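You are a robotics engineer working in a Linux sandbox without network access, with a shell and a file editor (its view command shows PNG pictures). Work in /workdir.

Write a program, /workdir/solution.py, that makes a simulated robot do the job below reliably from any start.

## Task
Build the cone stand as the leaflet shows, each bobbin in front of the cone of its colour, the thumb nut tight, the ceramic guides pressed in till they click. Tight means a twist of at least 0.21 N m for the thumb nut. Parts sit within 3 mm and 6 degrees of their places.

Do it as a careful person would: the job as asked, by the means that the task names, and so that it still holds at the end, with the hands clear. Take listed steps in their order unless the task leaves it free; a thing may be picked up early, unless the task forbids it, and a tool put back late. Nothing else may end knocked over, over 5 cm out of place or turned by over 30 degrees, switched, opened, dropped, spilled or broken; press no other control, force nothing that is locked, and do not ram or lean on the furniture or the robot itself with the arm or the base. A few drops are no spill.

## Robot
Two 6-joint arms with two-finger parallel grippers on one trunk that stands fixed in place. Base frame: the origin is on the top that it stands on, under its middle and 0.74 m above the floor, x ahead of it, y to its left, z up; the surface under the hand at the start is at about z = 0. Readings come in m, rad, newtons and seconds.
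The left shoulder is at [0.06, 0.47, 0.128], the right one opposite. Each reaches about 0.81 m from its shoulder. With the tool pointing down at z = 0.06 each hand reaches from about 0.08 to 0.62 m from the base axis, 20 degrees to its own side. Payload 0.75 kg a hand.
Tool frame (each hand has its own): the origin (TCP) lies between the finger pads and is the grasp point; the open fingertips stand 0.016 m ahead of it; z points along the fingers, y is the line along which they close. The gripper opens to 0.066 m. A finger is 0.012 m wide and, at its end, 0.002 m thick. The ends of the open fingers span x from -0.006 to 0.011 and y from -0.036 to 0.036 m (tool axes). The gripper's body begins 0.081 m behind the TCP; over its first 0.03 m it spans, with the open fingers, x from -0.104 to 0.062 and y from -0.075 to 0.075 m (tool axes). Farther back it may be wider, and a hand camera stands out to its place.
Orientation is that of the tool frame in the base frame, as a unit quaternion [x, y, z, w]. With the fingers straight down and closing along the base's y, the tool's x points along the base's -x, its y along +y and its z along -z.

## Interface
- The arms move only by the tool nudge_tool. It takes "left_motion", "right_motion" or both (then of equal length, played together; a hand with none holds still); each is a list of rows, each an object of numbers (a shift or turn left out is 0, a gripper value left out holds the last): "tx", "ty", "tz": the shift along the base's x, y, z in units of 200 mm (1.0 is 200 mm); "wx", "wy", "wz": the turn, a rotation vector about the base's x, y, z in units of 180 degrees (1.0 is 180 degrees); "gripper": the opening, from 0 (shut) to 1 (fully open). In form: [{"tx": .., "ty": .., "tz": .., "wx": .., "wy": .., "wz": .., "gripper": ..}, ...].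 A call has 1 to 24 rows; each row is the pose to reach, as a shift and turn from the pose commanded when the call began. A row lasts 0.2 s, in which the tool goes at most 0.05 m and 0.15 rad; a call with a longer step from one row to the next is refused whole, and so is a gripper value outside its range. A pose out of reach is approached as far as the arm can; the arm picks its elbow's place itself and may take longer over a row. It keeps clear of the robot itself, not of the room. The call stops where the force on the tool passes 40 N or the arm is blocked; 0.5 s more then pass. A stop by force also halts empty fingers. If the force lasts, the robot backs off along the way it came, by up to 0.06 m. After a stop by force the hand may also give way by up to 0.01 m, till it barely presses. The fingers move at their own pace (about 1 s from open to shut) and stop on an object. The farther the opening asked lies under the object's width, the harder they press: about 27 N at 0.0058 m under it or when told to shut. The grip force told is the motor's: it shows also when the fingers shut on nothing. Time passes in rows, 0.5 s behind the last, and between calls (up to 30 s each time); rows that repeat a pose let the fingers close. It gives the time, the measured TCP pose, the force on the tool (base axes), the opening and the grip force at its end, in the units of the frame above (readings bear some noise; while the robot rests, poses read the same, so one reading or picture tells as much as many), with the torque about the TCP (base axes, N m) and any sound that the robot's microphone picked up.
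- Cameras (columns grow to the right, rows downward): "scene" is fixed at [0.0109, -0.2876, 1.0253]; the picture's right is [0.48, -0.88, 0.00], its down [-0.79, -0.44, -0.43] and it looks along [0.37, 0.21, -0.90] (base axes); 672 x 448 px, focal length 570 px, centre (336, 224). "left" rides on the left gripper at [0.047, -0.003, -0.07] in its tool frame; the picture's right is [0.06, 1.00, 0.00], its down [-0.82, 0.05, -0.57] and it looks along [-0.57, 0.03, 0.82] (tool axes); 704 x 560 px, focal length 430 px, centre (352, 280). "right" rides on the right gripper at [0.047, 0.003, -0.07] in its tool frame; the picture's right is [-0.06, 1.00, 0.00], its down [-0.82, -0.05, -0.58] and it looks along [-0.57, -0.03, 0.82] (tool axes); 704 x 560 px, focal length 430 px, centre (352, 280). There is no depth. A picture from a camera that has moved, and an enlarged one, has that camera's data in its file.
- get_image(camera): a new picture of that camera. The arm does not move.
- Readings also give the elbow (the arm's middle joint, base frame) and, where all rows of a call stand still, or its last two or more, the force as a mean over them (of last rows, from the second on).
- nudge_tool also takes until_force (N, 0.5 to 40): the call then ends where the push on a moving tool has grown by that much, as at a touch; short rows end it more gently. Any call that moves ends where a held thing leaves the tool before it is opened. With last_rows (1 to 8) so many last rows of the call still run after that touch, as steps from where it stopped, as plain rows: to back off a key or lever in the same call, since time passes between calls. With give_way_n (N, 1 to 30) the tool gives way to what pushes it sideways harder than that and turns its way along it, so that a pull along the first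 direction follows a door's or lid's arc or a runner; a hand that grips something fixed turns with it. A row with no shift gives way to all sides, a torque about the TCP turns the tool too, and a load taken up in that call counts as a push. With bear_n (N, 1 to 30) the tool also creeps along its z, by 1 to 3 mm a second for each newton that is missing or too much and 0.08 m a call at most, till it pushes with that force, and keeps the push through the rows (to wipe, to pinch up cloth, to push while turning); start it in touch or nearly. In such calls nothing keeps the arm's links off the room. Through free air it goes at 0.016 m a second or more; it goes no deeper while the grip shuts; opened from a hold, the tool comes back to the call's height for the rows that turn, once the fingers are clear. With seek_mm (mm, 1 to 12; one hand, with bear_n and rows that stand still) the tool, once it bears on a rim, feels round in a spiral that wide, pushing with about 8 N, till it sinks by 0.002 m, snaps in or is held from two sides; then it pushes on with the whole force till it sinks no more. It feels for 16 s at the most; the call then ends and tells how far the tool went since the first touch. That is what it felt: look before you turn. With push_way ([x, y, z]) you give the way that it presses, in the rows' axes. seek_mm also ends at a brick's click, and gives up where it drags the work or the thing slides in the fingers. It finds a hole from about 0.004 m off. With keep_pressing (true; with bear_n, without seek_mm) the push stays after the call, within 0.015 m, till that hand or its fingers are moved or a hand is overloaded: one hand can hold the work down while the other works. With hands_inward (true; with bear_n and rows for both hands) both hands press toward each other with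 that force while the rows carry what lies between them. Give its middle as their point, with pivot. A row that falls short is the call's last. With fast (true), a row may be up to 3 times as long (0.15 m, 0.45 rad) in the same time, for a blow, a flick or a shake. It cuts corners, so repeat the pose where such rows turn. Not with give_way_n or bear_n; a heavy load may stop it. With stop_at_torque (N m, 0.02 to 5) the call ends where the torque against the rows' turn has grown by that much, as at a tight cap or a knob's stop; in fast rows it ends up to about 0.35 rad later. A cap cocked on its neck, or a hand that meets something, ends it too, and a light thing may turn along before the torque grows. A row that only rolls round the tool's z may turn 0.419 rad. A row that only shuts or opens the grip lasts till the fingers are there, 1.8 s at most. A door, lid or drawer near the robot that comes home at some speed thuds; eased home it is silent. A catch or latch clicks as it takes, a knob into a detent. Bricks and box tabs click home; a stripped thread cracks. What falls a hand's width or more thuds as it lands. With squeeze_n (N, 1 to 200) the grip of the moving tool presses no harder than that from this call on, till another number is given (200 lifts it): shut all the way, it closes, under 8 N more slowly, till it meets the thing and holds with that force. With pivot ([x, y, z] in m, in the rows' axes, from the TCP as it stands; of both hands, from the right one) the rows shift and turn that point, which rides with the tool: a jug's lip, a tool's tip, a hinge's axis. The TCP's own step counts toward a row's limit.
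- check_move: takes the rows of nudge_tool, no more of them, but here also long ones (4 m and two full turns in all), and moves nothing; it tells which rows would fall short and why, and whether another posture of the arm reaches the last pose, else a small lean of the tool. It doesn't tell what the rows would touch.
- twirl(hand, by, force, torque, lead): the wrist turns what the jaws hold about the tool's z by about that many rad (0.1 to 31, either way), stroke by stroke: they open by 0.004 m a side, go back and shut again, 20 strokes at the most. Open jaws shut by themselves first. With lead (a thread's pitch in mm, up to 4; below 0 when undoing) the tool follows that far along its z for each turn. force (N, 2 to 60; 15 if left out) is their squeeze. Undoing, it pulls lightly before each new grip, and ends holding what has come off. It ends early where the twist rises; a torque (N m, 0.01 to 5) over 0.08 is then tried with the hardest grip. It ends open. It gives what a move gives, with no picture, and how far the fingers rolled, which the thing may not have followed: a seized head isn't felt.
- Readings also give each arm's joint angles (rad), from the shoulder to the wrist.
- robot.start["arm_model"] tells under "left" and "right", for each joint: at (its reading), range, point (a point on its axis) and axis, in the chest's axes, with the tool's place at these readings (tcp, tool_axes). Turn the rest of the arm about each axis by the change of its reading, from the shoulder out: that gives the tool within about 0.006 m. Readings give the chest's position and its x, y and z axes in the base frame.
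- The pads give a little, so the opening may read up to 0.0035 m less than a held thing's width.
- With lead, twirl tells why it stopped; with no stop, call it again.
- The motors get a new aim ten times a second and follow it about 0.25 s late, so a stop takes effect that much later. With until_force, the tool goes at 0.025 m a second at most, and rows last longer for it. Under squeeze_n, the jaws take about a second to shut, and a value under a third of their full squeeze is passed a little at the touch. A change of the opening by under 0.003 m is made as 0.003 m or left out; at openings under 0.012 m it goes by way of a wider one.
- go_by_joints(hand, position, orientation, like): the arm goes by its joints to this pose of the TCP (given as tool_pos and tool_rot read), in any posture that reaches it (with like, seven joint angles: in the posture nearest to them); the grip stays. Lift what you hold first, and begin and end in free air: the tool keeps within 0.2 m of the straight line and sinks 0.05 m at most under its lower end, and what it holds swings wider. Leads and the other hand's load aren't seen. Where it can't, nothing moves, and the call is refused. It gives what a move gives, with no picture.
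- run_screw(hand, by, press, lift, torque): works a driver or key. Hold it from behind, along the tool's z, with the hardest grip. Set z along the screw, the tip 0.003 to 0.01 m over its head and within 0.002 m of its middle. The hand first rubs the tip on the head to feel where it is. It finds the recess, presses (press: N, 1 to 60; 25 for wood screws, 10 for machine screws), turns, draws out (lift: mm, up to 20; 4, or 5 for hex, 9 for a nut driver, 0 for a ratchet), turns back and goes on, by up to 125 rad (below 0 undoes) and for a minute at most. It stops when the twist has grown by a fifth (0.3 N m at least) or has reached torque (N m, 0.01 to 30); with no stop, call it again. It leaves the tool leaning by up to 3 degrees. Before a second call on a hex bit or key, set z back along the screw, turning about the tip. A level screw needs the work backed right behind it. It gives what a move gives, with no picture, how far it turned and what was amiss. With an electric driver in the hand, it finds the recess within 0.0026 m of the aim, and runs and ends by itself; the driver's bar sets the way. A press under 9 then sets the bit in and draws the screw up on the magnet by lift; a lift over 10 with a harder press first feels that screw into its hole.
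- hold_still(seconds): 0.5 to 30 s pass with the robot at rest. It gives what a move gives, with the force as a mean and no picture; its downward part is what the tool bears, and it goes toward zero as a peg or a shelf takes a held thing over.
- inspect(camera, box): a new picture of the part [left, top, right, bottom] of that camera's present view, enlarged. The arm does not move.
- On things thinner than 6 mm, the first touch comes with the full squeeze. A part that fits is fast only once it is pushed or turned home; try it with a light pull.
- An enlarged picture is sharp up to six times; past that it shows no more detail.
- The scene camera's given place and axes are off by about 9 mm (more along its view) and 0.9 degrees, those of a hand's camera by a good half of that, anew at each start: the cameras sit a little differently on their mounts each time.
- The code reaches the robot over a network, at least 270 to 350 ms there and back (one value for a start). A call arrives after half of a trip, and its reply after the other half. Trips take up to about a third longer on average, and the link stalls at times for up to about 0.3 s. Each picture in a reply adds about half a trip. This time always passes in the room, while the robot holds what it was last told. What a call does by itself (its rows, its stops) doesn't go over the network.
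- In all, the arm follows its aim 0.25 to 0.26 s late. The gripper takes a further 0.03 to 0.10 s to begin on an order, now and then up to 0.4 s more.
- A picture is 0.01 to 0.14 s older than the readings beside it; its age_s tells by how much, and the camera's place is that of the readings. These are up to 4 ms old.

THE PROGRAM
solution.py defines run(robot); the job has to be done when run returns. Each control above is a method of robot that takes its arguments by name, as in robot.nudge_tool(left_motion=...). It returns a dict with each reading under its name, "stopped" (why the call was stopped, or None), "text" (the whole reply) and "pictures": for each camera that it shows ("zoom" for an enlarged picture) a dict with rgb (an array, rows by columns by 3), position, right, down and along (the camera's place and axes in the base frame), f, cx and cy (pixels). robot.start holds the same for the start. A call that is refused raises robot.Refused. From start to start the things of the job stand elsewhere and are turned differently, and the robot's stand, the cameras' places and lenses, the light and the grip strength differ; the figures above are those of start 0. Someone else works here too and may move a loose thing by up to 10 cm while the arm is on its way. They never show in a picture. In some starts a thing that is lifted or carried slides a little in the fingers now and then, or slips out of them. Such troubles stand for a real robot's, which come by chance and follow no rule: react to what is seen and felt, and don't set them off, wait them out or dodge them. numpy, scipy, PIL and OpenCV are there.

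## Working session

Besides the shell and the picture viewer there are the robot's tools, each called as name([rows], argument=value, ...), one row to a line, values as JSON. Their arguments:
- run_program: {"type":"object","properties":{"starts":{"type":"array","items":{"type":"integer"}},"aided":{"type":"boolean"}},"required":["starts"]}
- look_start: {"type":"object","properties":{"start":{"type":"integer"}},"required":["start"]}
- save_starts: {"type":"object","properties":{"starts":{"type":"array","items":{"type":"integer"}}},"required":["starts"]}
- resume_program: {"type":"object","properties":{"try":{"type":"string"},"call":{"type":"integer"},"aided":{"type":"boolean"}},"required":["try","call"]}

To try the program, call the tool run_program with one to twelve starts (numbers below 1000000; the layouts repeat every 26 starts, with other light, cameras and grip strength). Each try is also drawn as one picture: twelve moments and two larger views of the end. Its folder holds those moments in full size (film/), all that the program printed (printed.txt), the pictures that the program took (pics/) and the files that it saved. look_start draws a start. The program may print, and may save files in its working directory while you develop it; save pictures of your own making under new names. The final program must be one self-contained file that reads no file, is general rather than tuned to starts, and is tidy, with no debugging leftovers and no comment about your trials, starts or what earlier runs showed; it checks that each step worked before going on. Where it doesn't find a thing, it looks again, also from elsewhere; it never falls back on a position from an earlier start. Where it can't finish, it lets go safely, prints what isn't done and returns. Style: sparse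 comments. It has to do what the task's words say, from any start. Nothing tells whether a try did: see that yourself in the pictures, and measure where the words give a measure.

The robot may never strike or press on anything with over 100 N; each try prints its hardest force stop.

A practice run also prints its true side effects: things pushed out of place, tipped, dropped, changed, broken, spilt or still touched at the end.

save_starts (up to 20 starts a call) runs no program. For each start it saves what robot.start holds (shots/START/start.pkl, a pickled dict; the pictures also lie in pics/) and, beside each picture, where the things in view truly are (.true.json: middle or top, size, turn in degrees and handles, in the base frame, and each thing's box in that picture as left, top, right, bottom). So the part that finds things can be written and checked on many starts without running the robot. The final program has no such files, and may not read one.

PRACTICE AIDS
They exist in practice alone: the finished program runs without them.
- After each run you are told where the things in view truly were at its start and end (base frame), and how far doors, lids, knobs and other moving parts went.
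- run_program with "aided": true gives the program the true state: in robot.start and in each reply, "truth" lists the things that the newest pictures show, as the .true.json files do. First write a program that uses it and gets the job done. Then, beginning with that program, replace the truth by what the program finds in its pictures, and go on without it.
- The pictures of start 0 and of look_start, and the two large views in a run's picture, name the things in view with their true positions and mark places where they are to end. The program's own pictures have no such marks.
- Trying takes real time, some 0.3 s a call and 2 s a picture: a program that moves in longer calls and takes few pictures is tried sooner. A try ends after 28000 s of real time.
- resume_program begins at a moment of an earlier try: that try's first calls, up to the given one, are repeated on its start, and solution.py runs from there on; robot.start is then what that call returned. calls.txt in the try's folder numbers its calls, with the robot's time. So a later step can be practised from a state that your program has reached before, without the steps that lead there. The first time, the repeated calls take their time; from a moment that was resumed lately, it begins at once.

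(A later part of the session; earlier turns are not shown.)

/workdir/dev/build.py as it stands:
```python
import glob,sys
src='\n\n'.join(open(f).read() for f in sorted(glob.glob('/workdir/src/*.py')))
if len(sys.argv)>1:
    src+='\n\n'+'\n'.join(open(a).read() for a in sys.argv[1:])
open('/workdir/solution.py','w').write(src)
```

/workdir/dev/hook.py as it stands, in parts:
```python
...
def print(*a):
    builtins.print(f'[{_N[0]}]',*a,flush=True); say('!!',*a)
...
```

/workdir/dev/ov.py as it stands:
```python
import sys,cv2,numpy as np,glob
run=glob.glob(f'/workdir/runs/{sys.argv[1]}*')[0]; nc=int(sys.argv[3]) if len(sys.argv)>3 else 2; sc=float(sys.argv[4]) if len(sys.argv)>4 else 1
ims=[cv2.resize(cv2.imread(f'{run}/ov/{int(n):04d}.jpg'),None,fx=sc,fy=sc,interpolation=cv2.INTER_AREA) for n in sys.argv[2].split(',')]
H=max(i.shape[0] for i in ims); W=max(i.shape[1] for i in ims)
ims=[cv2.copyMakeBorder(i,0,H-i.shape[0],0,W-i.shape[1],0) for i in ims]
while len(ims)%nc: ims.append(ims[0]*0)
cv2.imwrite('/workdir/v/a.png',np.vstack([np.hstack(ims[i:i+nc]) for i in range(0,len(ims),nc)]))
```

View /workdir/runs/036_start249/film.png

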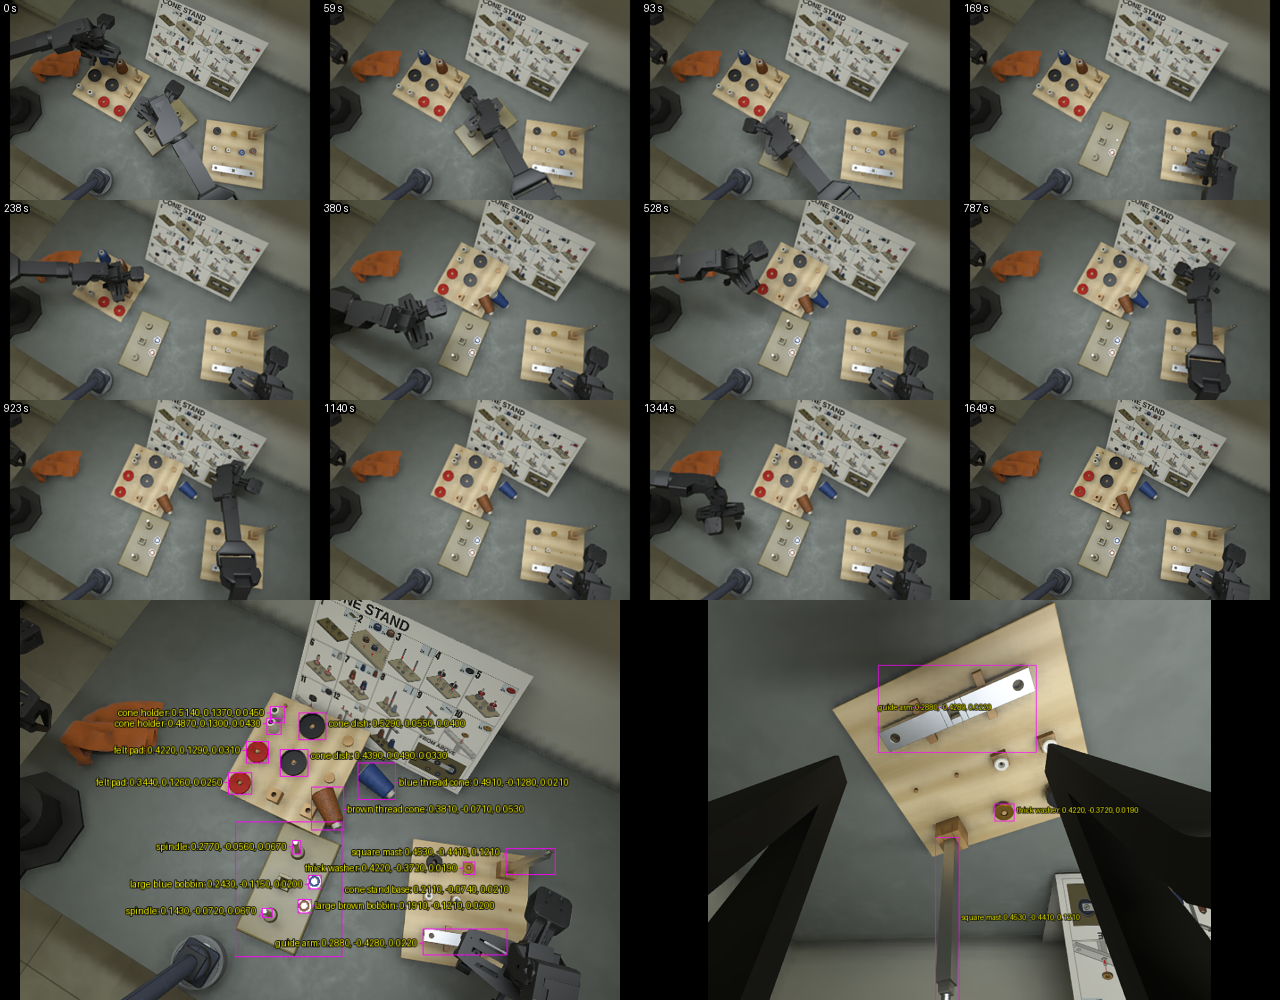

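```bash
cd /workdir; awk '/checkpoint spindle1/,/^  .32[0-9]/' runs/036_start249/log.txt | cut -c1-170 | grep -v "^    off" | head -190
```

```text
== checkpoint spindle1 call 141 cpu 40 00:42:18
  [143] track 0.89 z2.5 0.4s left92 spin77 cone92 cone79
plan spindle left Seat tilt 15 take -43 at [438.  88.  62.] 0.1s
  [145] track 0.83 z1.2 0.1s left89 spin79
      146 go miss [ 0.8 -0.3 -4.1] [0.  0.2 0.1] F [ 7. -7.  1.] 24.4
      147 go miss [ 0.   0.9 -0.2] [ 0.3  0.  -0.1] F [-1.  1. -3.] 24.4
  [148] track 0.86 z1.2 0.2s left91 spin81
      149 go miss [-0.5 -0.7 -0.1] [-0.   0.2  0.3] F [-0.  0. -0.] 24.4
      150 go miss [-0.8  0.1 -2.2] [ 0.1  0.1 -0.3] F [ 6. -6. -0.] 24.4
      151 go miss [-0.8  0.8  0. ] [0.2 0.2 0. ] F [-2.  1. -4.] 24.4
      152 go miss [ 0.8 -0.9  1.4] [-0.3 -0.3  0.1] F [ 1. -1. -1.] 24.4
      153 go miss [-0.7 -0.2  0.2] [-0.1  0.1 -0. ] F [0. 1. 0.] 24.4
  154 grip 8.6
!! >> nudge_tool stopped in row 10 (left hand): the held thing left the tool; the commanded  None
!! the spindle slipped in the fingers; trying again
  157 grip 0.0
  158 grip 18.1
  [161] track 0.77 z2.0 1.3s base69 righ91 bobb80 bobb77 mast76 wash58 nut79 MISS left tray 0.07 MISS spindle 0.07
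   [162] trials spindle n6 1.9s [(np.float64(0.23), 90), (np.float64(0.14), 96)]
   [162] trials spindle n6 0.9s [(np.float64(0.27), 121), (np.float64(0.07), 45)]
   [162] try_part spindle at [335. -56.  20.] 3.9s
   [163] trials spindle n6 1.8s [(np.float64(0.36), 90), (np.float64(0.27), 90)]
   [163] trials spindle n6 0.9s [(np.float64(0.22), 60), (np.float64(0.22), 115)]
   [163] try_part spindle at [343.   8.  20.] 4.1s
   [164] trials spindle n4 0.9s [(np.float64(0.5), 90), (np.float64(0.48), 90), (np.float64(0.36), 3)]
   [164] trials spindle n6 0.5s [(np.float64(0.34), 99), (np.float64(0.29), 90), (np.float64(0.22), 35), (np.float64(0.11), 60)]
   [164] try_part spindle at [397. -78.  20.] 2.0s
  [164] not found spindle
   [165] trials spindle n6 2.0s []
   [165] trials spindle n6 1.4s [(np.float64(0.27), 60)]
   [165] try_part spindle at [337. -54.  20.] 4.5s
   [166] trials spindle n6 2.0s [(np.float64(0.35), 90), (np.float64(0.16), 90)]
   [166] trials spindle n6 1.0s [(np.float64(0.21), 120)]
   [166] try_part spindle at [341.  12.  20.] 4.2s
   [167] trials spindle n5 1.0s [(np.float64(0.47), 90), (np.float64(0.46), 90), (np.float64(0.4), 87)]
   [167] trials spindle n6 0.4s [(np.float64(0.37), 16), (np.float64(0.25), 91), (np.float64(0.17), 44), (np.float64(0.08), 128)]
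   [167] try_part spindle at [395. -82.  20.] 2.1s
  [167] not found spindle
  [169] track 0.74 z2.1 1.0s base72 righ92 bobb70 bobb57 mast76 guid74 wash41 nut77 guid59 guid63 spin87 MISS spindle 0.11
   [170] trials spindle n6 2.8s []
   [170] trials spindle n6 1.3s []
   [170] try_part spindle at [335. -40.  20.] 5.7s
   [171] trials spindle n6 1.3s [(np.float64(0.3), 90), (np.float64(0.22), 90), (np.float64(0.18), 90), (np.float64(0.07), 90)]
   [171] trials spindle n6 0.6s [(np.float64(0.28), 130), (np.float64(-0.03), 130)]
   [171] try_part spindle at [393. -68.  20.] 2.8s
   [172] trials spindle n6 1.0s []
   [172] trials spindle n5 0.5s [(np.float64(0.36), 15)]
   [172] try_part spindle at [ 427. -124.   20.] 2.4s
  [172] not found spindle
  [174] wide try [('base', 0.8), ('left tray', 0.04), ('right tray', 0.94)]
  [174] track 0.81 z1.5 5.9s base80 righ94 bobb85 bobb79 mast72 wash72 nut70 guid65 guid65 spin89 MISS left tray 0.13 MISS spindle 0.09 MISS dish 0.04 MISS felt -0.14 MIS
  [176] wide try [('left tray', -0.03)]
  [176] track 0.71 z2.0 4.0s base78 MISS left tray -0.06 MISS dish 0.01 MISS dish 0.00 MISS felt -0.14 MISS felt -0.12 MISS holder -0.04 MISS cone 0.03 MISS cone -0.13
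   [176] trials left tray n3 1.0s [(np.float64(0.27), 0), (np.float64(0.22), 0), (np.float64(0.15), 0)]
  [176] not found left tray
  [178] wide try [('left tray', -0.08)]
  [178] track 0.74 z0.8 3.5s base76 MISS left tray -0.01 MISS dish 0.02 MISS dish -0.06 MISS felt -0.15 MISS felt -0.13 MISS holder -0.04 MISS holder -0.03 MISS cone 0.00
   [178] trials left tray n2 0.3s [(np.float64(0.65), 0), (np.float64(0.29), 0)]
  [178] FOUND left tray [457.  30.  15.] tilt 0 wood
  [180] wide try [('base', 0.78), ('left tray', 0.24), ('right tray', 0.94)]
  [180] track 0.81 z1.8 6.4s base77 righ95 bobb83 bobb80 mast74 wash70 nut79 guid62 guid69 spin92 MISS left tray 0.30 MISS spindle 0.11 MISS dish 0.19 MISS dish 0.22 MISS
   [181] trials spindle n6 2.2s [(np.float64(0.4), 90), (np.float64(0.39), 90), (np.float64(0.31), 0), (np.float64(0.3), 93)]
   [181] trials spindle n6 1.3s [(np.float64(0.64), 13), (np.float64(0.27), 121), (np.float64(-0.06), 133)]
   [181] try_part spindle at [389. -76.  20.] 4.8s
  [181] FOUND spindle [359. -42.  64.] tilt 13 steel
plan spindle left Seat tilt 23 take -37 at [359. -42.  64.] 0.4s
  [183] recheck moved spindle [-3.21  1.81  1.05] [1.43 0.62 0.08] score 0.86
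  [183] wide try [('left tray', 0.06)]
  [183] track 0.77 z0.6 2.6s righ85 wash67 nut73 spin86 MISS left tray 0.12 MISS dish 0.05 MISS felt 0.28 MISS cone -0.04
      184 go miss [-0.7  0.9 -0.3] [-0.1  0.1 -0.4] F [-4.  8. -2.] 24.6
  [185] wide try [('left tray', 0.07)]
  [185] track 0.78 z1.2 3.7s righ85 wash73 nut67 spin85 MISS left tray 0.14 MISS dish 0.06 MISS felt 0.31 MISS cone -0.01
      186 go miss [ 0.  -0.7  1.9] [-0.5 -0.  -0.2] F [-1. -0.  2.] 24.6
      187 go miss [ 1.3  0.  -0.3] [-0.2 -0.4  0. ] F [-0.  2.  1.] 24.6
      188 go miss [-0.2  0.9 -1.2] [ 0.1 -0.   0.1] F [ 1.  1. -0.] 24.6
      189 go miss [-0.7  0.4 -1.4] [-0.   0.2  0.1] F [-1.  1. -0.] 24.6
      190 go miss [-0.6  0.4 -1.4] [-0.   0.2  0.1] F [-1.  3. -1.] 24.6
  191 grip 8.6
  [194] track 0.70 z2.8 1.3s base69 bobb68 bobb66 guid49 spin85 MISS left tray 0.29 MISS felt 0.05
      195 go miss [-1.5  0.   0.2] [-0.1  0.3 -0.2] F [-5.  8. -1.] 8.6
  [196] track 0.71 z1.6 1.3s base72 bobb69 bobb66 guid62 spin81 MISS left tray 0.27 MISS right tray 0.34 MISS felt 0.00
      197 go miss [ 1.3 -0.8 -1.4] [ 0.2  0.1 -0.2] F [ 1. -3.  1.] 8.6
      198 go miss [ 0.7 -0.6  0.7] [-0.3  0.2 -0.2] F [ 3. -5. -1.] 8.6
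      199 go miss [ 1.4  0.6 -1.2] [0.1 0.  0.1] F [ 3. -6. -1.] 8.6
      200 go miss [ 0.5  1.  -2.5] [-0.   0.2  0.2] F [ 4. -7. -0.] 8.6
      202 go miss [ 0.1 -0.7 -2. ] [-0.   0.2 -0.1] F [ 2. -6. -1.] 8.6
  [203] track 0.70 z1.9 1.1s base72 bobb68 bobb62 guid64 spin82 MISS left tray 0.27 MISS felt -0.00
      204 go miss [ 0.1 -1.  -3.4] [ 0.1  0.  -0.1] F [  4. -10.  -1.] 8.6
      205 go miss [-0.1 -0.1  1.8] [-0.1  0.3 -0. ] F [ 0. -2. -3.] 8.6
      207 go miss [0.3 0.9 0.7] [0.1 0.  0. ] F [-1.  2. -2.] 8.6
  [208] track 0.72 z1.2 0.6s base74 bobb69 bobb64 guid67 spin85 MISS left tray 0.33 MISS felt 0.03
      209 go miss [-0.2  0.2  0.2] [ 0.1 -0.   0.1] F [ 3. -8.  0.] 8.6
      211 go miss [-1.1  1.5 -2. ] [0.2 0.2 0.1] F [ 1. -1. -4.] 8.6
  [212] track 0.71 z2.3 1.2s base74 bobb69 bobb62 guid68 spin78 MISS left tray 0.37 MISS felt 0.01
      213 go miss [-1.1  0.9  3.7] [-0.1  0.   0. ] F [-2.  5. -2.] 8.6
      214 go miss [ 0.6  0.3 -0.9] [ 0.1  0.1 -0.1] F [-0.  1.  0.] 8.6
  [216] track 0.72 z1.9 1.0s base76 bobb69 bobb65 guid67 spin77 MISS left tray 0.27 MISS felt 0.01
      217 go miss [ 0.1 -1.   0.1] [ 0.   0.2 -0.3] F [ 2. -0.  3.] 8.6
  [218] track 0.72 z1.4 1.2s base77 righ67 bobb55 bobb65 guid77 spin72 MISS left tray 0.29 MISS felt -0.06
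  219 grip 15.8
  [221] track 0.80 z1.1 0.4s base71 righ86 bobb83 bobb73 guid83 spin87 MISS left tray -0.03 MISS felt 0.10
== checkpoint dish0 call 221 cpu 122 00:48:09
  [223] wide try [('left tray', 0.21)]
  [223] track 0.84 z1.2 2.6s base91 MISS left tray 0.30 MISS dish 0.27 MISS dish 0.30 MISS felt 0.09 MISS felt -0.14 MISS holder 0.01 MISS cone 0.07 MISS cone -0.06
   [223] trials left tray n4 0.8s [(np.float64(0.32), 0), (np.float64(0.25), 0), (np.float64(0.2), 0), (np.float64(0.18), 0)]
  [223] not found left tray
  [225] wide try [('left tray', 0.2)]
  [225] track 0.84 z1.2 2.7s  MISS left tray 0.17 MISS dish 0.56 MISS dish 0.34 MISS felt 0.11 MISS felt -0.06 MISS holder 0.10 MISS holder 0.04 MISS cone 0.04 MISS cone 
   [225] trials left tray n4 0.8s [(np.float64(0.33), 0), (np.float64(0.23), 0), (np.float64(0.21), 0), (np.float64(0.16), 0)]
  [225] not found left tray
  [227] track 0.87 z0.9 1.0s base82 spin90 MISS dish 0.24 MISS dish 0.21 MISS felt 0.02 MISS felt -0.12 MISS holder 0.04 MISS holder 0.06 MISS cone 0.05 MISS cone 0.06
   [228] trials dish n6 1.4s [(np.float64(0.36), 0), (np.float64(0.33), 90), (np.float64(0.31), 90), (np.float64(0.29), 63)]
   [228] trials dish n6 0.9s [(np.float64(0.3), 172), (np.float64(0.29), 47), (np.float64(0.26), 121), (np.float64(0.23), 50)]
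   [228] try_part dish at [462.  30.  20.] 4.3s
   [229] trials dish n4 1.2s [(np.float64(0.31), 90), (np.float64(0.27), 71), (np.float64(0.25), 108), (np.float64(0.26), 70)]
   [229] trials dish n6 0.8s []
   [229] try_part dish at [496.  16.  20.] 3.5s
   [230] trials dish n6 1.2s [(np.float64(0.24), 76)]
   [230] trials dish n3 0.3s []
   [230] try_part dish at [448.  -4.  20.] 2.5s
  [230] not found dish
   [231] trials dish n4 1.1s [(np.float64(0.36), 176), (np.float64(0.37), 1), (np.float64(0.33), 90), (np.float64(0.32), 90)]
   [231] trials dish n6 0.8s [(np.float64(0.76), 10), (np.float64(0.35), 67), (np.float64(0.26), 124), (np.float64(0.26), 163)]
   [231] try_part dish at [463.  34.  20.] 4.4s
  [231] FOUND dish [452.  36.  35.] tilt 10 black
   [232] trials felt n0 0.0s []
   [232] trials felt n6 0.7s [(np.float64(0.31), 55), (np.float64(0.21), 61)]
   [232] try_part felt at [464.  94.  20.] 1.5s
   [233] trials felt n0 0.0s []
   [233] trials felt n6 0.4s []
   [233] try_part felt at [368.  94.  20.] 1.5s
   [234] trials felt n0 0.0s []
   [234] trials felt n6 0.6s [(np.float64(0.42), 131), (np.float64(0.34), 34), (np.float64(0.18), 151)]
   [234] try_part felt at [432.  94.  20.] 1.4s
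  [234] not found felt
   [235] trials felt n1 0.4s []
   [235] trials felt n6 0.8s [(np.float64(0.27), 47), (np.float64(0.24), 26)]
   [235] try_part felt at [450. 116.  20.] 2.5s
   [236] trials felt n0 0.0s []
   [236] trials felt n6 0.6s [(np.float64(0.22), 120)]
   [236] try_part felt at [480. 124.  20.] 1.4s
   [237] trials felt n1 0.2s []
   [237] trials felt n6 0.4s []
   [237] try_part felt at [372. 104.  20.] 1.8s
  [237] not found felt
   [238] trials holder n6 1.2s [(np.float64(0.44), 97), (np.float64(0.37), 97), (np.float64(0.37), 98), (np.float64(0.33), 99)]
   [238] trials holder n6 0.7s [(np.float64(0.28), 84), (np.float64(0.24), 139)]
   [238] try_part holder at [373.  42.  20.] 3.4s
   [239] trials holder n6 1.5s [(np.float64(0.41), 97), (np.float64(0.27), 80)]
   [239] trials holder n6 0.7s []
   [239] try_part holder at [327.  -2.  20.] 4.0s
   [240] trials holder n4 1.0s [(np.float64(0.28), 97), (np.float64(0.21), 111), (np.float64(0.19), 97), (np.float64(0.19), 113)]
   [240] trials holder n6 0.7s [(np.float64(0.29), 74), (np.float64(0.15), 54)]
   [240] try_part holder at [371. -36.  20.] 3.1s
  [240] not found holder
   [241] trials holder n6 1.4s [(np.float64(0.43), 97), (np.float64(0.4), 97), (np.float64(0.37), 97), (np.float64(0.34), 97)]
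   [241] trials holder n6 0.7s [(np.float64(0.29), 79), (np.float64(0.21), 86)]
   [241] try_part holder at [374.  41.  20.] 3.7s
   [242] trials holder n6 1.2s []
   [242] trials holder n6 0.5s []
   [242] try_part holder at [328.  -5.  20.] 3.2s
   [243] trials holder n5 1.0s []
   [243] trials holder n6 0.5s []
   [243] try_part holder at [446. 143.  20.] 2.6s
  [243] not found holder
   [244] trials cone n5 0.9s [(np.float64(0.48), 95), (np.float64(0.33), 96), (np.float64(0.34), 96), (np.float64(0.35), 98)]
   [244] trials cone n6 0.6s [(np.float64(0.31), 108), (np.float64(0.31), 104), (np.float64(0.17), 46)]
   [244] try_part cone at [394. -84.  20.] 2.9s
   [245] trials cone n1 0.2s [(np.float64(0.17), 14)]
   [245] trials cone n4 0.6s [(np.float64(0.15), 24)]
   [245] try_part cone at [384. -26.  20.] 1.7s
   [246] trials cone n2 0.4s [(np.float64(0.22), 97)]
   [246] trials cone n5 0.5s [(np.float64(0.31), 58), (np.float64(0.2), 88)]
   [246] try_part cone at [450. -70.  20.] 1.3s
  [246] not found cone
   [247] trials cone n0 0.0s []
   [247] trials cone n0 0.0s []
   [247] try_part cone at [460. -47.  20.] 0.3s
  [247] not found cone
   [247] trials left tray n4 1.0s [(np.float64(0.34), 0), (np.float64(0.3), 0), (np.float64(0.28), 0), (np.float64(0.28), 0)]
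  [247] not found left tray
  [249] track 0.85 z1.2 1.0s base81 dish87 MISS dish 0.19 MISS felt 0.06 MISS felt -0.10 MISS holder 0.02 MISS holder 0.05 MISS cone 0.06 MISS cone 0.01
   [249] trials left tray n4 1.0s [(np.float64(0.36), 0), (np.float64(0.23), 0), (np.float64(0.18), 0), (np.float64(0.17), 0)]
  [249] not found left tray
  [251] track 0.84 z1.5 0.9s base80 righ83 guid66 spin84 dish85 MISS dish -0.02 MISS felt 0.00 MISS felt -0.11 MISS holder 0.01 MISS cone -0.06 MISS cone 0.06
   [251] trials left tray n4 1.3s [(np.float64(0.29), 0), (np.float64(0.25), 0), (np.float64(0.22), 0), (np.float64(0.18), 0)]
  [251] not found left tray
  [253] track 0.76 z1.1 1.2s base74 bobb71 spin69 dish83 MISS dish 0.25 MISS felt 0.00 MISS felt -0.12 MISS holder 0.06 MISS holder 0.04 MISS cone 0.01 MISS cone 0.18
   [253] trials left tray n4 1.8s [(np.float64(0.39), 0), (np.float64(0.25), 0), (np.float64(0.16), 0), (np.float64(0.16), 0)]
  [253] not found left tray
```

```bash
cd /workdir && ls runs/036_start249 runs/036_start249/film | head -40; sed -n 150,160p runs/036_start249/calls.txt | cut -c1-700; python3 dev/ov.py 036_start249 143,145,148,161 2 0.9
```

```text
runs/036_start249:
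calls.txt
ck
film
film.png
log.txt
ov
pics
printed.txt
solution.py

runs/036_start249/film:
00_0s.png
01_59s.png
02_93s.png
03_169s.png
04_238s.png
05_380s.png
06_528s.png
07_787s.png
08_923s.png
09_1140s.png
10_1344s.png
11_1649s.png
150 291.2 s nudge_tool
151 292.7 s nudge_tool
152 294.1 s nudge_tool
153 295.7 s nudge_tool
154 297.4 s nudge_tool
155 299.2 s nudge_tool
156 302.4 s nudge_tool
157 303.7 s nudge_tool
158 305.4 s nudge_tool
159 307.2 s nudge_tool
160 309.5 s nudge_tool
```

View /workdir/v/a.png

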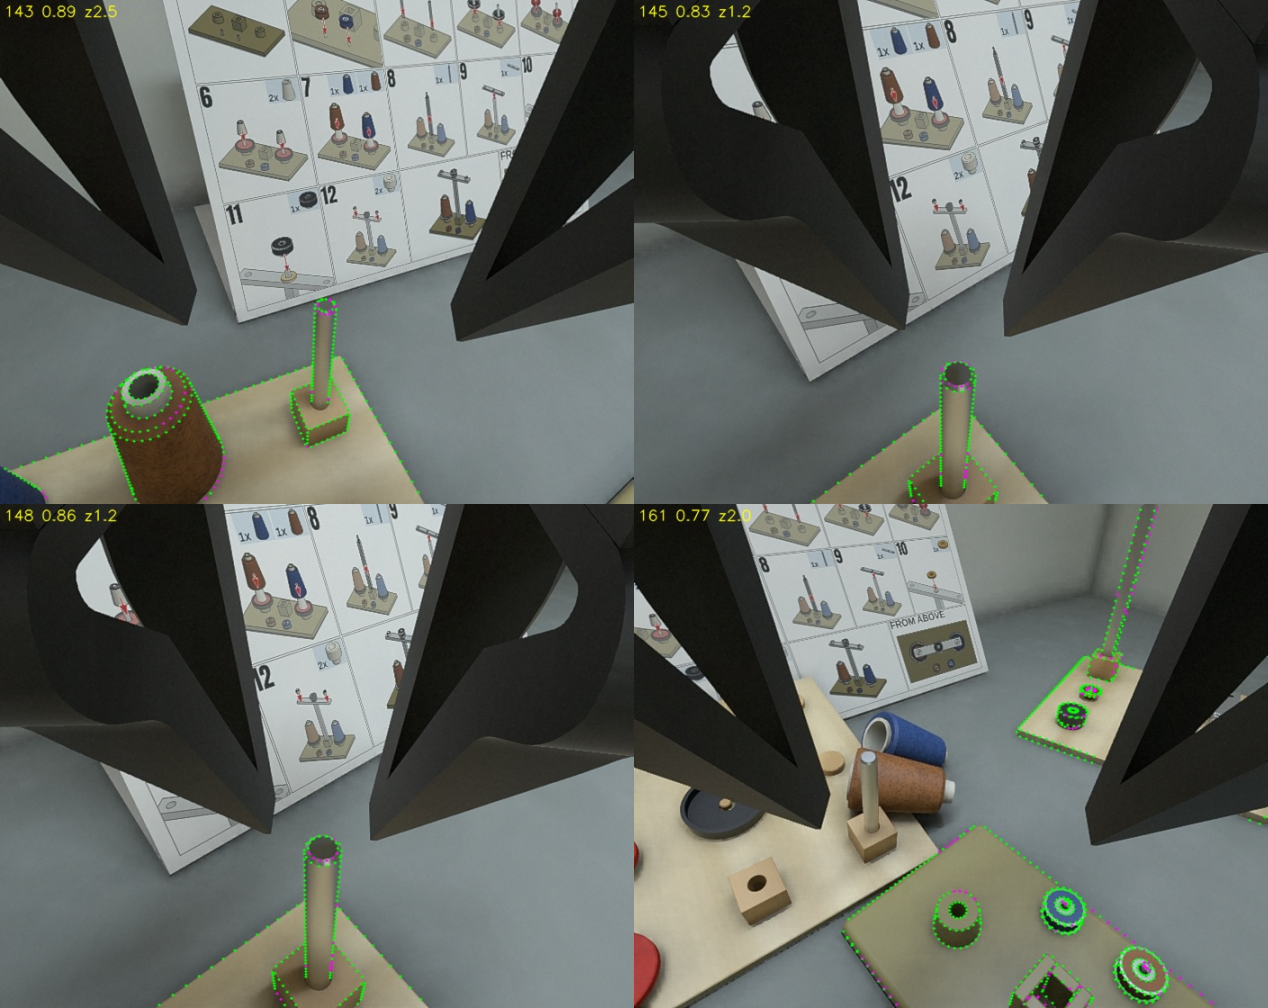

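```bash
cd /workdir && rm -rf src_036 && cp -r src src_036 && cat > dev/x4.py <<'EOF'
def run(robot):
    s=robot.start
    print({k:v for k,v in s.items() if k.startswith('left_')})
    r=robot.get_image(camera='left'); cv2.imwrite('l.png',r['pictures']['left']['rgb'][::-1,::-1,::-1])
    r=robot.get_image(camera='scene'); cv2.imwrite('s.png',r['pictures']['scene']['rgb'][:,:,::-1])
    r=robot.hold_still(seconds=1); print(r['text'][:600])
EOF
python3 dev/build.py dev/hook.py dev/x4.py
```

```text
(no output)
```

resume_program(try="036_start249", call=155)

```text
start 249: the program ran to its end; ended at 302 s after 3 calls; force stops 0; side effects: cs spindle1 is still touched; picture: runs/037_start249/film.png
truly, at the start (base frame, m): cone stand base middle [0.314, -0.116, 0.021], turned -22.0 degrees; square mast middle [0.453, -0.441, 0.121], turned -69.0 degrees; spindle middle [0.355, 0.09, 0.062], turned 90.0 degrees; cone dish middle [0.355, 0.265, 0.015], turned 90.0 degrees; felt pad middle [0.273, 0.162, 0.02], turned 90.0 degrees; cone holder middle [0.277, 0.285, 0.027], turned 90.0 degrees; brown thread cone middle [0.44, 0.175, 0.05], turned 90.0 degrees; large brown bobbin middle [0.397, -0.467, 0.015], turned 45.0 degrees; spindle middle [0.435, 0.09, 0.062], turned 90.0 degrees; cone dish middle [0.355, 0.175, 0.015], turned 90.0 degrees; felt pad middle [0.273, 0.084, 0.02], turned 90.0 degrees; cone holder middle [0.277, 0.228, 0.027], turned 90.0 degrees; blue thread cone middle [0.44, 0.265, 0.05], turned 90.0 degrees; large blue bobbin middle [0.369, -0.43, 0.015], turned 111.0 degrees; guide arm middle [0.288, -0.428, 0.022], turned -69.0 degrees; thick washer middle [0.422, -0.372, 0.019], turned 111.0 degrees
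truly, at the end (base frame, m): cone stand base middle [0.213, -0.073, 0.021], turned 7.0 degrees; square mast middle [0.453, -0.441, 0.121], turned -69.0 degrees; spindle middle [0.144, -0.072, 0.067], turned 49.0 degrees; cone dish middle [0.355, 0.265, 0.015], turned 90.0 degrees; felt pad middle [0.273, 0.162, 0.02], turned 90.0 degrees; cone holder middle [0.277, 0.285, 0.027], turned 90.0 degrees; brown thread cone middle [0.44, 0.175, 0.05], turned 90.0 degrees; large brown bobbin middle [0.193, -0.121, 0.02], turned 94.0 degrees; spindle middle [0.436, 0.09, 0.075], turned 92.0 degrees; cone dish middle [0.355, 0.175, 0.015], turned 90.0 degrees; felt pad middle [0.273, 0.084, 0.02], turned 90.0 degrees; cone holder middle [0.277, 0.228, 0.027], turned 90.0 degrees; blue thread cone middle [0.44, 0.265, 0.05], turned 90.0 degrees; large blue bobbin middle [0.244, -0.115, 0.02], turned 141.0 degrees; guide arm middle [0.288, -0.428, 0.022], turned -69.0 degrees; thick washer middle [0.422, -0.372, 0.019], turned 111.0 degrees
[0] {'left_tool_pos': [0.4375, 0.0934, 0.128], 'left_tool_rot': [0.439, 0.891, -0.021, 0.113], 'left_ft_force': [-0.9, -0.1, -3.7], 'left_torque': [-0.1, -0.14, 0.03], 'left_opening': 0.0086, 'left_grip_force': 33.5, 'left_joint angles': [0.798, 0.48, 0.0, 1.239, -0.04, 1.196, -0.108], 'left_elbow': [0.194, 0.333, 0.367]}
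[0] t: 302.1
left_tool_pos: [0.4377, 0.0935, 0.1287]
left_tool_rot: [0.439, 0.891, -0.021, 0.114]
left_ft_force: [2.3, -1.9, -2.6]
left_mean force: [1.46, -2.18, -2.24]
left_torque: [0.03, -0.06, 0.01]
left_opening: 0.0086
left_grip_force: 32.9
left_joint angles: [0.798, 0.478, 0.0, 1.239, -0.04, 1.196, -0.108]
left_elbow: [0.193, 0.3331, 0.367]
right_tool_pos: [0.2326, -0.4297, 0.2637]
right_tool_rot: [-0.029, 0.999, -0.019, 0.027]
right_ft_force: [0.9, -0.2, 0.1]
right_mean force: [0.2, -0.05, 0.1]
right_torque: [-0.01, 0.01, 0.0]
right_opening: 0.0659
right_grip_force: 0.0
right_joint angles: [
```

```bash
cd /workdir && python3 -c "
import cv2,numpy as np
a=cv2.imread('runs/037_start249/l.png'); b=cv2.imread('runs/037_start249/s.png'); b=cv2.resize(b,(840,560))
cv2.imwrite('v/a.png',np.hstack([a,b]))"
```

```text
(no output)
```

View /workdir/v/a.png

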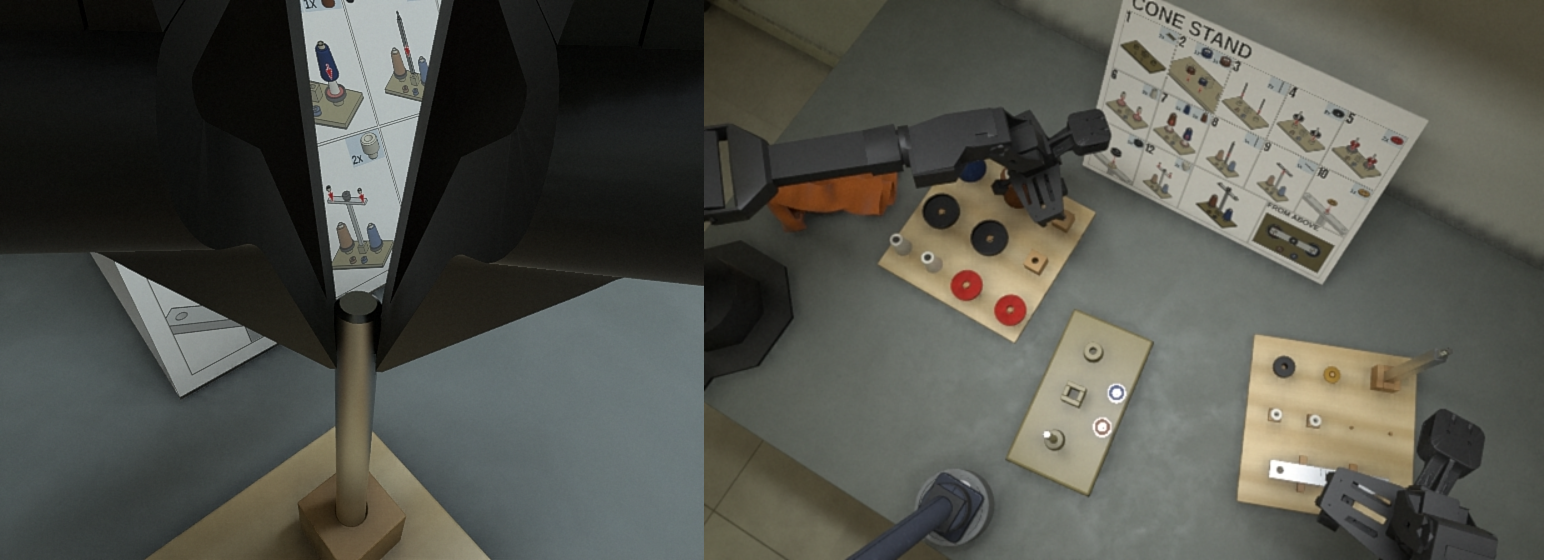

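```bash
cd /workdir && for s in 236 246; do echo "=== $s"; awk '/checkpoint spindle0/,/checkpoint spindle1/' runs/036_start$s/log.txt | cut -c1-120 | head -105; done
```

```text
=== 236
== checkpoint spindle0 call 103 cpu 37 00:41:48
  [106] track 0.83 z1.4 0.3s base74 left90 spin78 spin71 dish87 dish87 felt85 cone79 cone68
    off [272.4 147.3  -4.7] tilt 0.2
plan spindle left Seat tilt 15 take -51 at [357. 138.  62.] 0.1s
  [108] track 0.81 z1.9 0.4s base75 left88 spin77 spin70 cone81 MISS bobbin 0.24
      109 go miss [-2.1  0.5 -3.1] [-0.1  0.4 -0.1] F [ 1. -0. -1.] 23.8
      110 go miss [-1.1  0.7 -1.5] [ 0.1  0.2 -0.2] F [-2.  2. -4.] 23.8
  [111] track 0.81 z0.9 0.2s base77 left88 spin79 spin71 cone77
      112 go miss [0.4 0.6 5. ] [-0.3 -0.3  0. ] F [ 1. -1.  1.] 23.8
!! the fingers do not get round the spindle; trying again
  113 grip 29.8
  [116] track 0.81 z1.1 0.4s base71 left88 spin72 spin66 dish88 dish86 felt85 cone79 cone69
    off [272.7 147.2  -4.8] tilt 0.2
plan spindle left Seat tilt 23 take -79 at [357. 138.  61.] 0.3s
  [118] track 0.76 z1.7 0.8s base70 left91 righ90 bobb60 mast81 nut58 guid55 spin76 spin72 felt79 MISS bobbin 0.08 MISS 
      119 go miss [-0.2  1.2 -1.5] [-0. -0. -0.] F [ 3. -2.  2.] 24.3
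  [120] track 0.78 z1.5 0.6s base71 left90 righ87 bobb57 mast85 nut54 guid53 spin78 spin70 felt85 MISS washer 0.31
      121 go miss [-1.2  0.1  1.7] [-0.1 -0.1 -0.3] F [ 0. -1.  2.] 24.3
      122 go miss [-0.4  0.3 -1.2] [ 0.2  0.2 -0. ] F [-3.  3. -1.] 24.3
      123 go miss [-0.8 -0.2  0.1] [ 0.1  0.2 -0.1] F [ 1. -0. -2.] 24.3
      124 go miss [-0.  -0.5  0.2] [-0.  -0.1 -0.2] F [ 3. -3.  0.] 24.3
  125 grip 8.6
  [128] track 0.69 z5.0 0.6s base71 righ81 bobb50 bobb67 guid61 nut70 guid59 spin74
      129 go miss [-0.4  0.  -1.4] [0.1 0.1 0.2] F [ 0. -0.  1.] 8.6
  [130] track 0.71 z1.8 0.3s base74 righ80 bobb58 bobb68 nut68 guid63 spin75
      131 go miss [-0.2  0.1 -1.6] [0.2 0.2 0.1] F [ 2. -8.  1.] 8.6
    off [-0.3  0.5 22.3] tilt 0.3
    off [ 0.  -2.7 16.6] tilt 0.8
    off [ 0.  -2.7 16.6] tilt 0.8
      133 go miss [ 0.1  1.7 -2.7] [0.3 0.1 0.2] F [-1.  2. -3.] 8.6
  [134] recheck moved spindle [ 3.06 -0.59 -2.9 ] [ 0.47  3.8  -0.27] score 0.79
  [134] track 0.71 z1.4 0.3s base74 righ80 bobb62 bobb66 nut69 guid62 spin76
      135 go miss [ 1.  -0.3 -3.5] [ 0.1  0.  -0.2] F [ 2. -7. -1.] 8.6
    off [ 0.8 -0.4 20.4] tilt 0.1
      136 go miss [-0.3  0.   0. ] [-0.1  0.1 -0.1] F [ 1. -9.  0.] 8.6
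    off [-0.4  0.1 21.9] tilt 0.1
    off [-0.5 -0.1 17.9] tilt 0.7
      138 go miss [ 0.2  0.9 -0.5] [ 0.1  0.2 -0. ] F [-0.  2. -0.] 8.6
  [139] track 0.71 z3.3 0.3s base73 righ82 bobb61 bobb67 guid63 nut71 guid63 spin68
      140 go miss [ 0.3 -0.4  0.6] [ 0.  0. -0.] F [ 0. -4. -2.] 8.6
    off [ 0.1 -0.5 24.5] tilt 0.0
    off [ 0.1 -1.7 17.8] tilt 1.0
    off [ 0.1 -1.7 17.8] tilt 1.0
      142 go miss [ 0.4  0.7 -0.8] [0.3 0.2 0.2] F [ 0. -1. -2.] 8.6
  [143] recheck moved spindle [ 2.45 -0.07 -1.85] [ 0.04  2.83 -0.09] score 0.83
  [143] track 0.71 z1.7 0.3s base75 righ80 bobb59 bobb66 guid66 wash55 nut70 guid62 spin80
      144 go miss [ 0.8  0.2 -0. ] [-0.1 -0.1  0.1] F [ 2. -8.  0.] 8.6
    off [ 1.  -0.2 23.9] tilt 0.1
      145 go miss [-0.   0.4  0.5] [-0.1  0.1 -0.1] F [-0.  2. -1.] 8.6
    off [-0.   0.3 22.4] tilt 0.1
    off [-1.4  2.1 18.5] tilt 0.8
      147 go miss [1.  1.6 0.4] [-0.  -0.1 -0. ] F [-0.  1. -0.] 8.6
  [148] track 0.69 z2.0 0.3s base74 righ77 bobb57 bobb68 guid72 wash44 nut69 guid61 guid61 spin81
      149 go miss [-0.5  2.4 -1.1] [ 0.4  0.2 -0.3] F [-1.  3. -2.] 8.6
    off [ 0.3  3.  22.8] tilt 0.4
      150 go miss [0.2 0.6 2.4] [-0.2 -0.  -0. ] F [-1.  7. -2.] 8.6
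    off [ 0.3  0.3 24.4] tilt 0.2
    off [ 0.5 -0.6 15.3] tilt 0.6
      152 go miss [ 0.  -1.2 -0.7] [-0.1  0.2 -0. ] F [-0.  0. -3.] 8.6
  [153] track 0.69 z1.2 0.5s base74 righ79 bobb55 bobb66 guid76 wash47 nut71 guid59 guid59 spin80
      154 go miss [ 0.3 -0.9  1.8] [-0.3 -0.   0. ] F [ 0.  2. -0.] 8.6
    off [-0.2 -1.3 25.8] tilt 0.3
      155 go miss [-0.6  0.9 -0.1] [ 0.  -0.1  0.1] F [ 1.  1. -1.] 8.6
    off [-0.1  1.1 21.8] tilt 0.1
      156 go miss [-1.   0.8 -0.9] [0.1 0.3 0.1] F [-0. -1. -1.] 8.6
    off [-1.   1.4 23. ] tilt 0.3
      157 go miss [ 0.1 -0.   0.7] [-0.1 -0.1 -0.1] F [-1.  7. -3.] 8.6
    off [ 0.2 -0.2 22.6] tilt 0.1
    off [-0.4  0.  18.6] tilt 0.8
      159 go miss [ 0.9  0.4 -0.1] [ 0.1  0.1 -0. ] F [-1.  5. -2.] 8.6
  [160] recheck moved spindle [ 3.71 -0.25 -2.58] [0.34 3.83 0.15] score 0.86
  [160] track 0.70 z1.4 0.4s base74 righ78 bobb59 bobb68 guid74 wash44 nut71 guid61 guid58 spin80
      161 go miss [-0.1 -1.6  0.1] [-0.1  0.1 -0.3] F [ 1. -8. -1.] 8.6
    off [-0.9 -1.6 24. ] tilt 0.2
      162 go miss [-0.3 -0.7  0.2] [-0.1  0.2 -0.2] F [ 1. -2. -3.] 8.6
    off [-0.8 -0.6 22.1] tilt 0.2
      163 go miss [-0.6 -0.7  0.1] [-0.3  0.2 -0.2] F [ 0. -5. -2.] 8.6
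    off [-1.2 -0.7 24.1] tilt 0.3
      164 go miss [1.  1.1 0.9] [0.2 0.  0.2] F [-0.  5. -2.] 8.6
    off [ 1.4  0.9 22.8] tilt 0.2
    off [-0.3 -0.1 18.7] tilt 0.8
      166 go miss [ 0.8  1.2 -2.8] [ 0.2  0.  -0.1] F [ 1.  1. -3.] 8.6
!! the spindle does not go in; trying again
  167 grip 8.6
  [170] recheck moved spindle [ 2.58  0.18 -2.46] [-0.19  4.6   0.01] score 0.81
  [170] track 0.76 z2.1 0.2s base78 righ75 bobb62 guid73 spin78
      171 go miss [ 3.1 -1.5 -0. ] [-0.1 -0.1  0.1] F [ 1. -6. -1.] 8.6
  [172] track 0.74 z1.1 0.2s base73 righ78 bobb71 guid69 spin71
      173 go miss [ 0.5  0.6 -0.2] [ 0.2  0.2 -0.2] F [ 1. -4.  1.] 8.6
    off [ 0.5  0.7 23.7] tilt 0.3
      174 go miss [-1.2  1.  -0.4] [ 0.1  0.2 -0.3] F [-2.  3. -0.] 8.6
    off [-0.9  1.5 21.5] tilt 0.2
      175 go miss [-0.5  1.1 -2.4] [ 0.3 -0.1 -0.3] F [-2.  3. -3.] 8.6
    off [ 0.1  1.5 21.5] tilt 0.3
      176 go miss [ 0.4 -0.7  1. ] [-0.2 -0.2  0.1] F [-2.  6. -1.] 8.6
    off [ 0.3 -1.1 23. ] tilt 0.3
    off [ 0.2 -0.5 10.8] tilt 0.2
  [178] recheck moved spindle [-3.34  0.59  2.83] [-1.21 -7.37 -0.52] score 0.79
  [178] track 0.74 z1.2 0.3s base82 righ74 bobb64 guid70 spin79
    off [-2.5 -2.7 10. ] tilt 8.1
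    off [-2.5 -2.7 10. ] tilt 8.1
      179 go miss [ 0.1 -1.4  1. ] [-0.4 -0.1  0.1] F [-1.  3.  1.] 8.6
  [180] track 0.73 z1.0 0.3s base83 righ70 bobb63 guid70 spin76
    off [-0.8 -0.7  0.6] tilt 0.6
  181 grip 15.7
=== 246
== checkpoint spindle0 call 99 cpu 35 00:41:22
  [102] track 0.80 z1.8 0.4s base81 left89 bobb65 spin72 spin65 dish88 dish91 felt86 cone76
    off [ -38.4 -137.1   -4.6] tilt 0.1
plan spindle left Seat tilt 23 take -53 at [345.  40.  62.] 0.2s
  [104] track 0.83 z1.4 0.2s base81 left93 bobb69 spin80 spin76 cone86
      105 go miss [-0.2 -0.3 -0.3] [ 0.  -0.2 -0.1] F [ 4. -7.  0.] 24.4
  [106] track 0.83 z1.3 0.2s base81 left92 bobb67 spin80 spin73 cone88
      107 go miss [ 0.2 -0.3  5.6] [-0.6 -0.2 -0. ] F [ 1. -3.  3.] 24.4
!! the fingers do not get round the spindle; trying again
  108 grip 30.4
  [111] track 0.82 z0.9 0.4s base82 left90 bobb66 spin77 spin72 dish87 dish91 felt86 cone76
    off [ -38.5 -137.2   -4.7] tilt 0.1
plan spindle left Seat tilt 23 take -29 at [345.  40.  61.] 0.3s
  [113] track 0.85 z1.1 0.2s base91 left91 spin70 spin71 cone91
      114 go miss [0.5 0.3 0. ] [ 0.2 -0.1  0.1] F [ 1. -3.  3.] 23.7
  [115] track 0.86 z1.2 0.2s base92 left88 spin76 spin62 dish88 cone90
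      116 go miss [-0.7  1.2 -0.3] [0.1 0.2 0. ] F [-1. -0.  0.] 23.7
      117 go miss [ 0.2 -0.6  0.5] [-0.2  0.   0.2] F [-2.  5. -1.] 23.7
  118 grip 8.7
  [121] track 0.81 z2.8 0.3s base86 righ59 mast69 spin84
      122 go miss [-1.4 -0.3  0.1] [ 0.   0.2 -0. ] F [-2.  4. -2.] 8.7
  [123] track 0.83 z1.0 0.2s base85 righ63 mast76 spin86
      124 go miss [ 0.1 -0.7 -1. ] [ 0.1 -0.1  0.1] F [ 2. -5. -0.] 8.7
    off [-0.3  0.5 22.9] tilt 0.1
    off [ 0.  -0.1 11.5] tilt 0.1
  [126] track 0.76 z1.0 0.3s base80 righ75 mast67 spin74
    off [-0.3  0.  11.3] tilt 0.3
    off [-0.3  0.  11.3] tilt 0.3
      127 go miss [ 0.1  0.5 -0.1] [ 0.1 -0.   0. ] F [-0.  0.  3.] 8.7
  [128] track 0.74 z2.0 0.3s base78 righ82 mast62 guid65 spin72
    off [-0.3 -0.  -0.3] tilt 0.4
  129 grip 15.9
  [131] track 0.76 z1.5 0.3s base89 righ83 mast69 wash41 guid64 guid63 spin84
    off [-0.1 -0.  -0.2] tilt 0.4
== checkpoint spindle1 call 131 cpu 41 00:42:27
```

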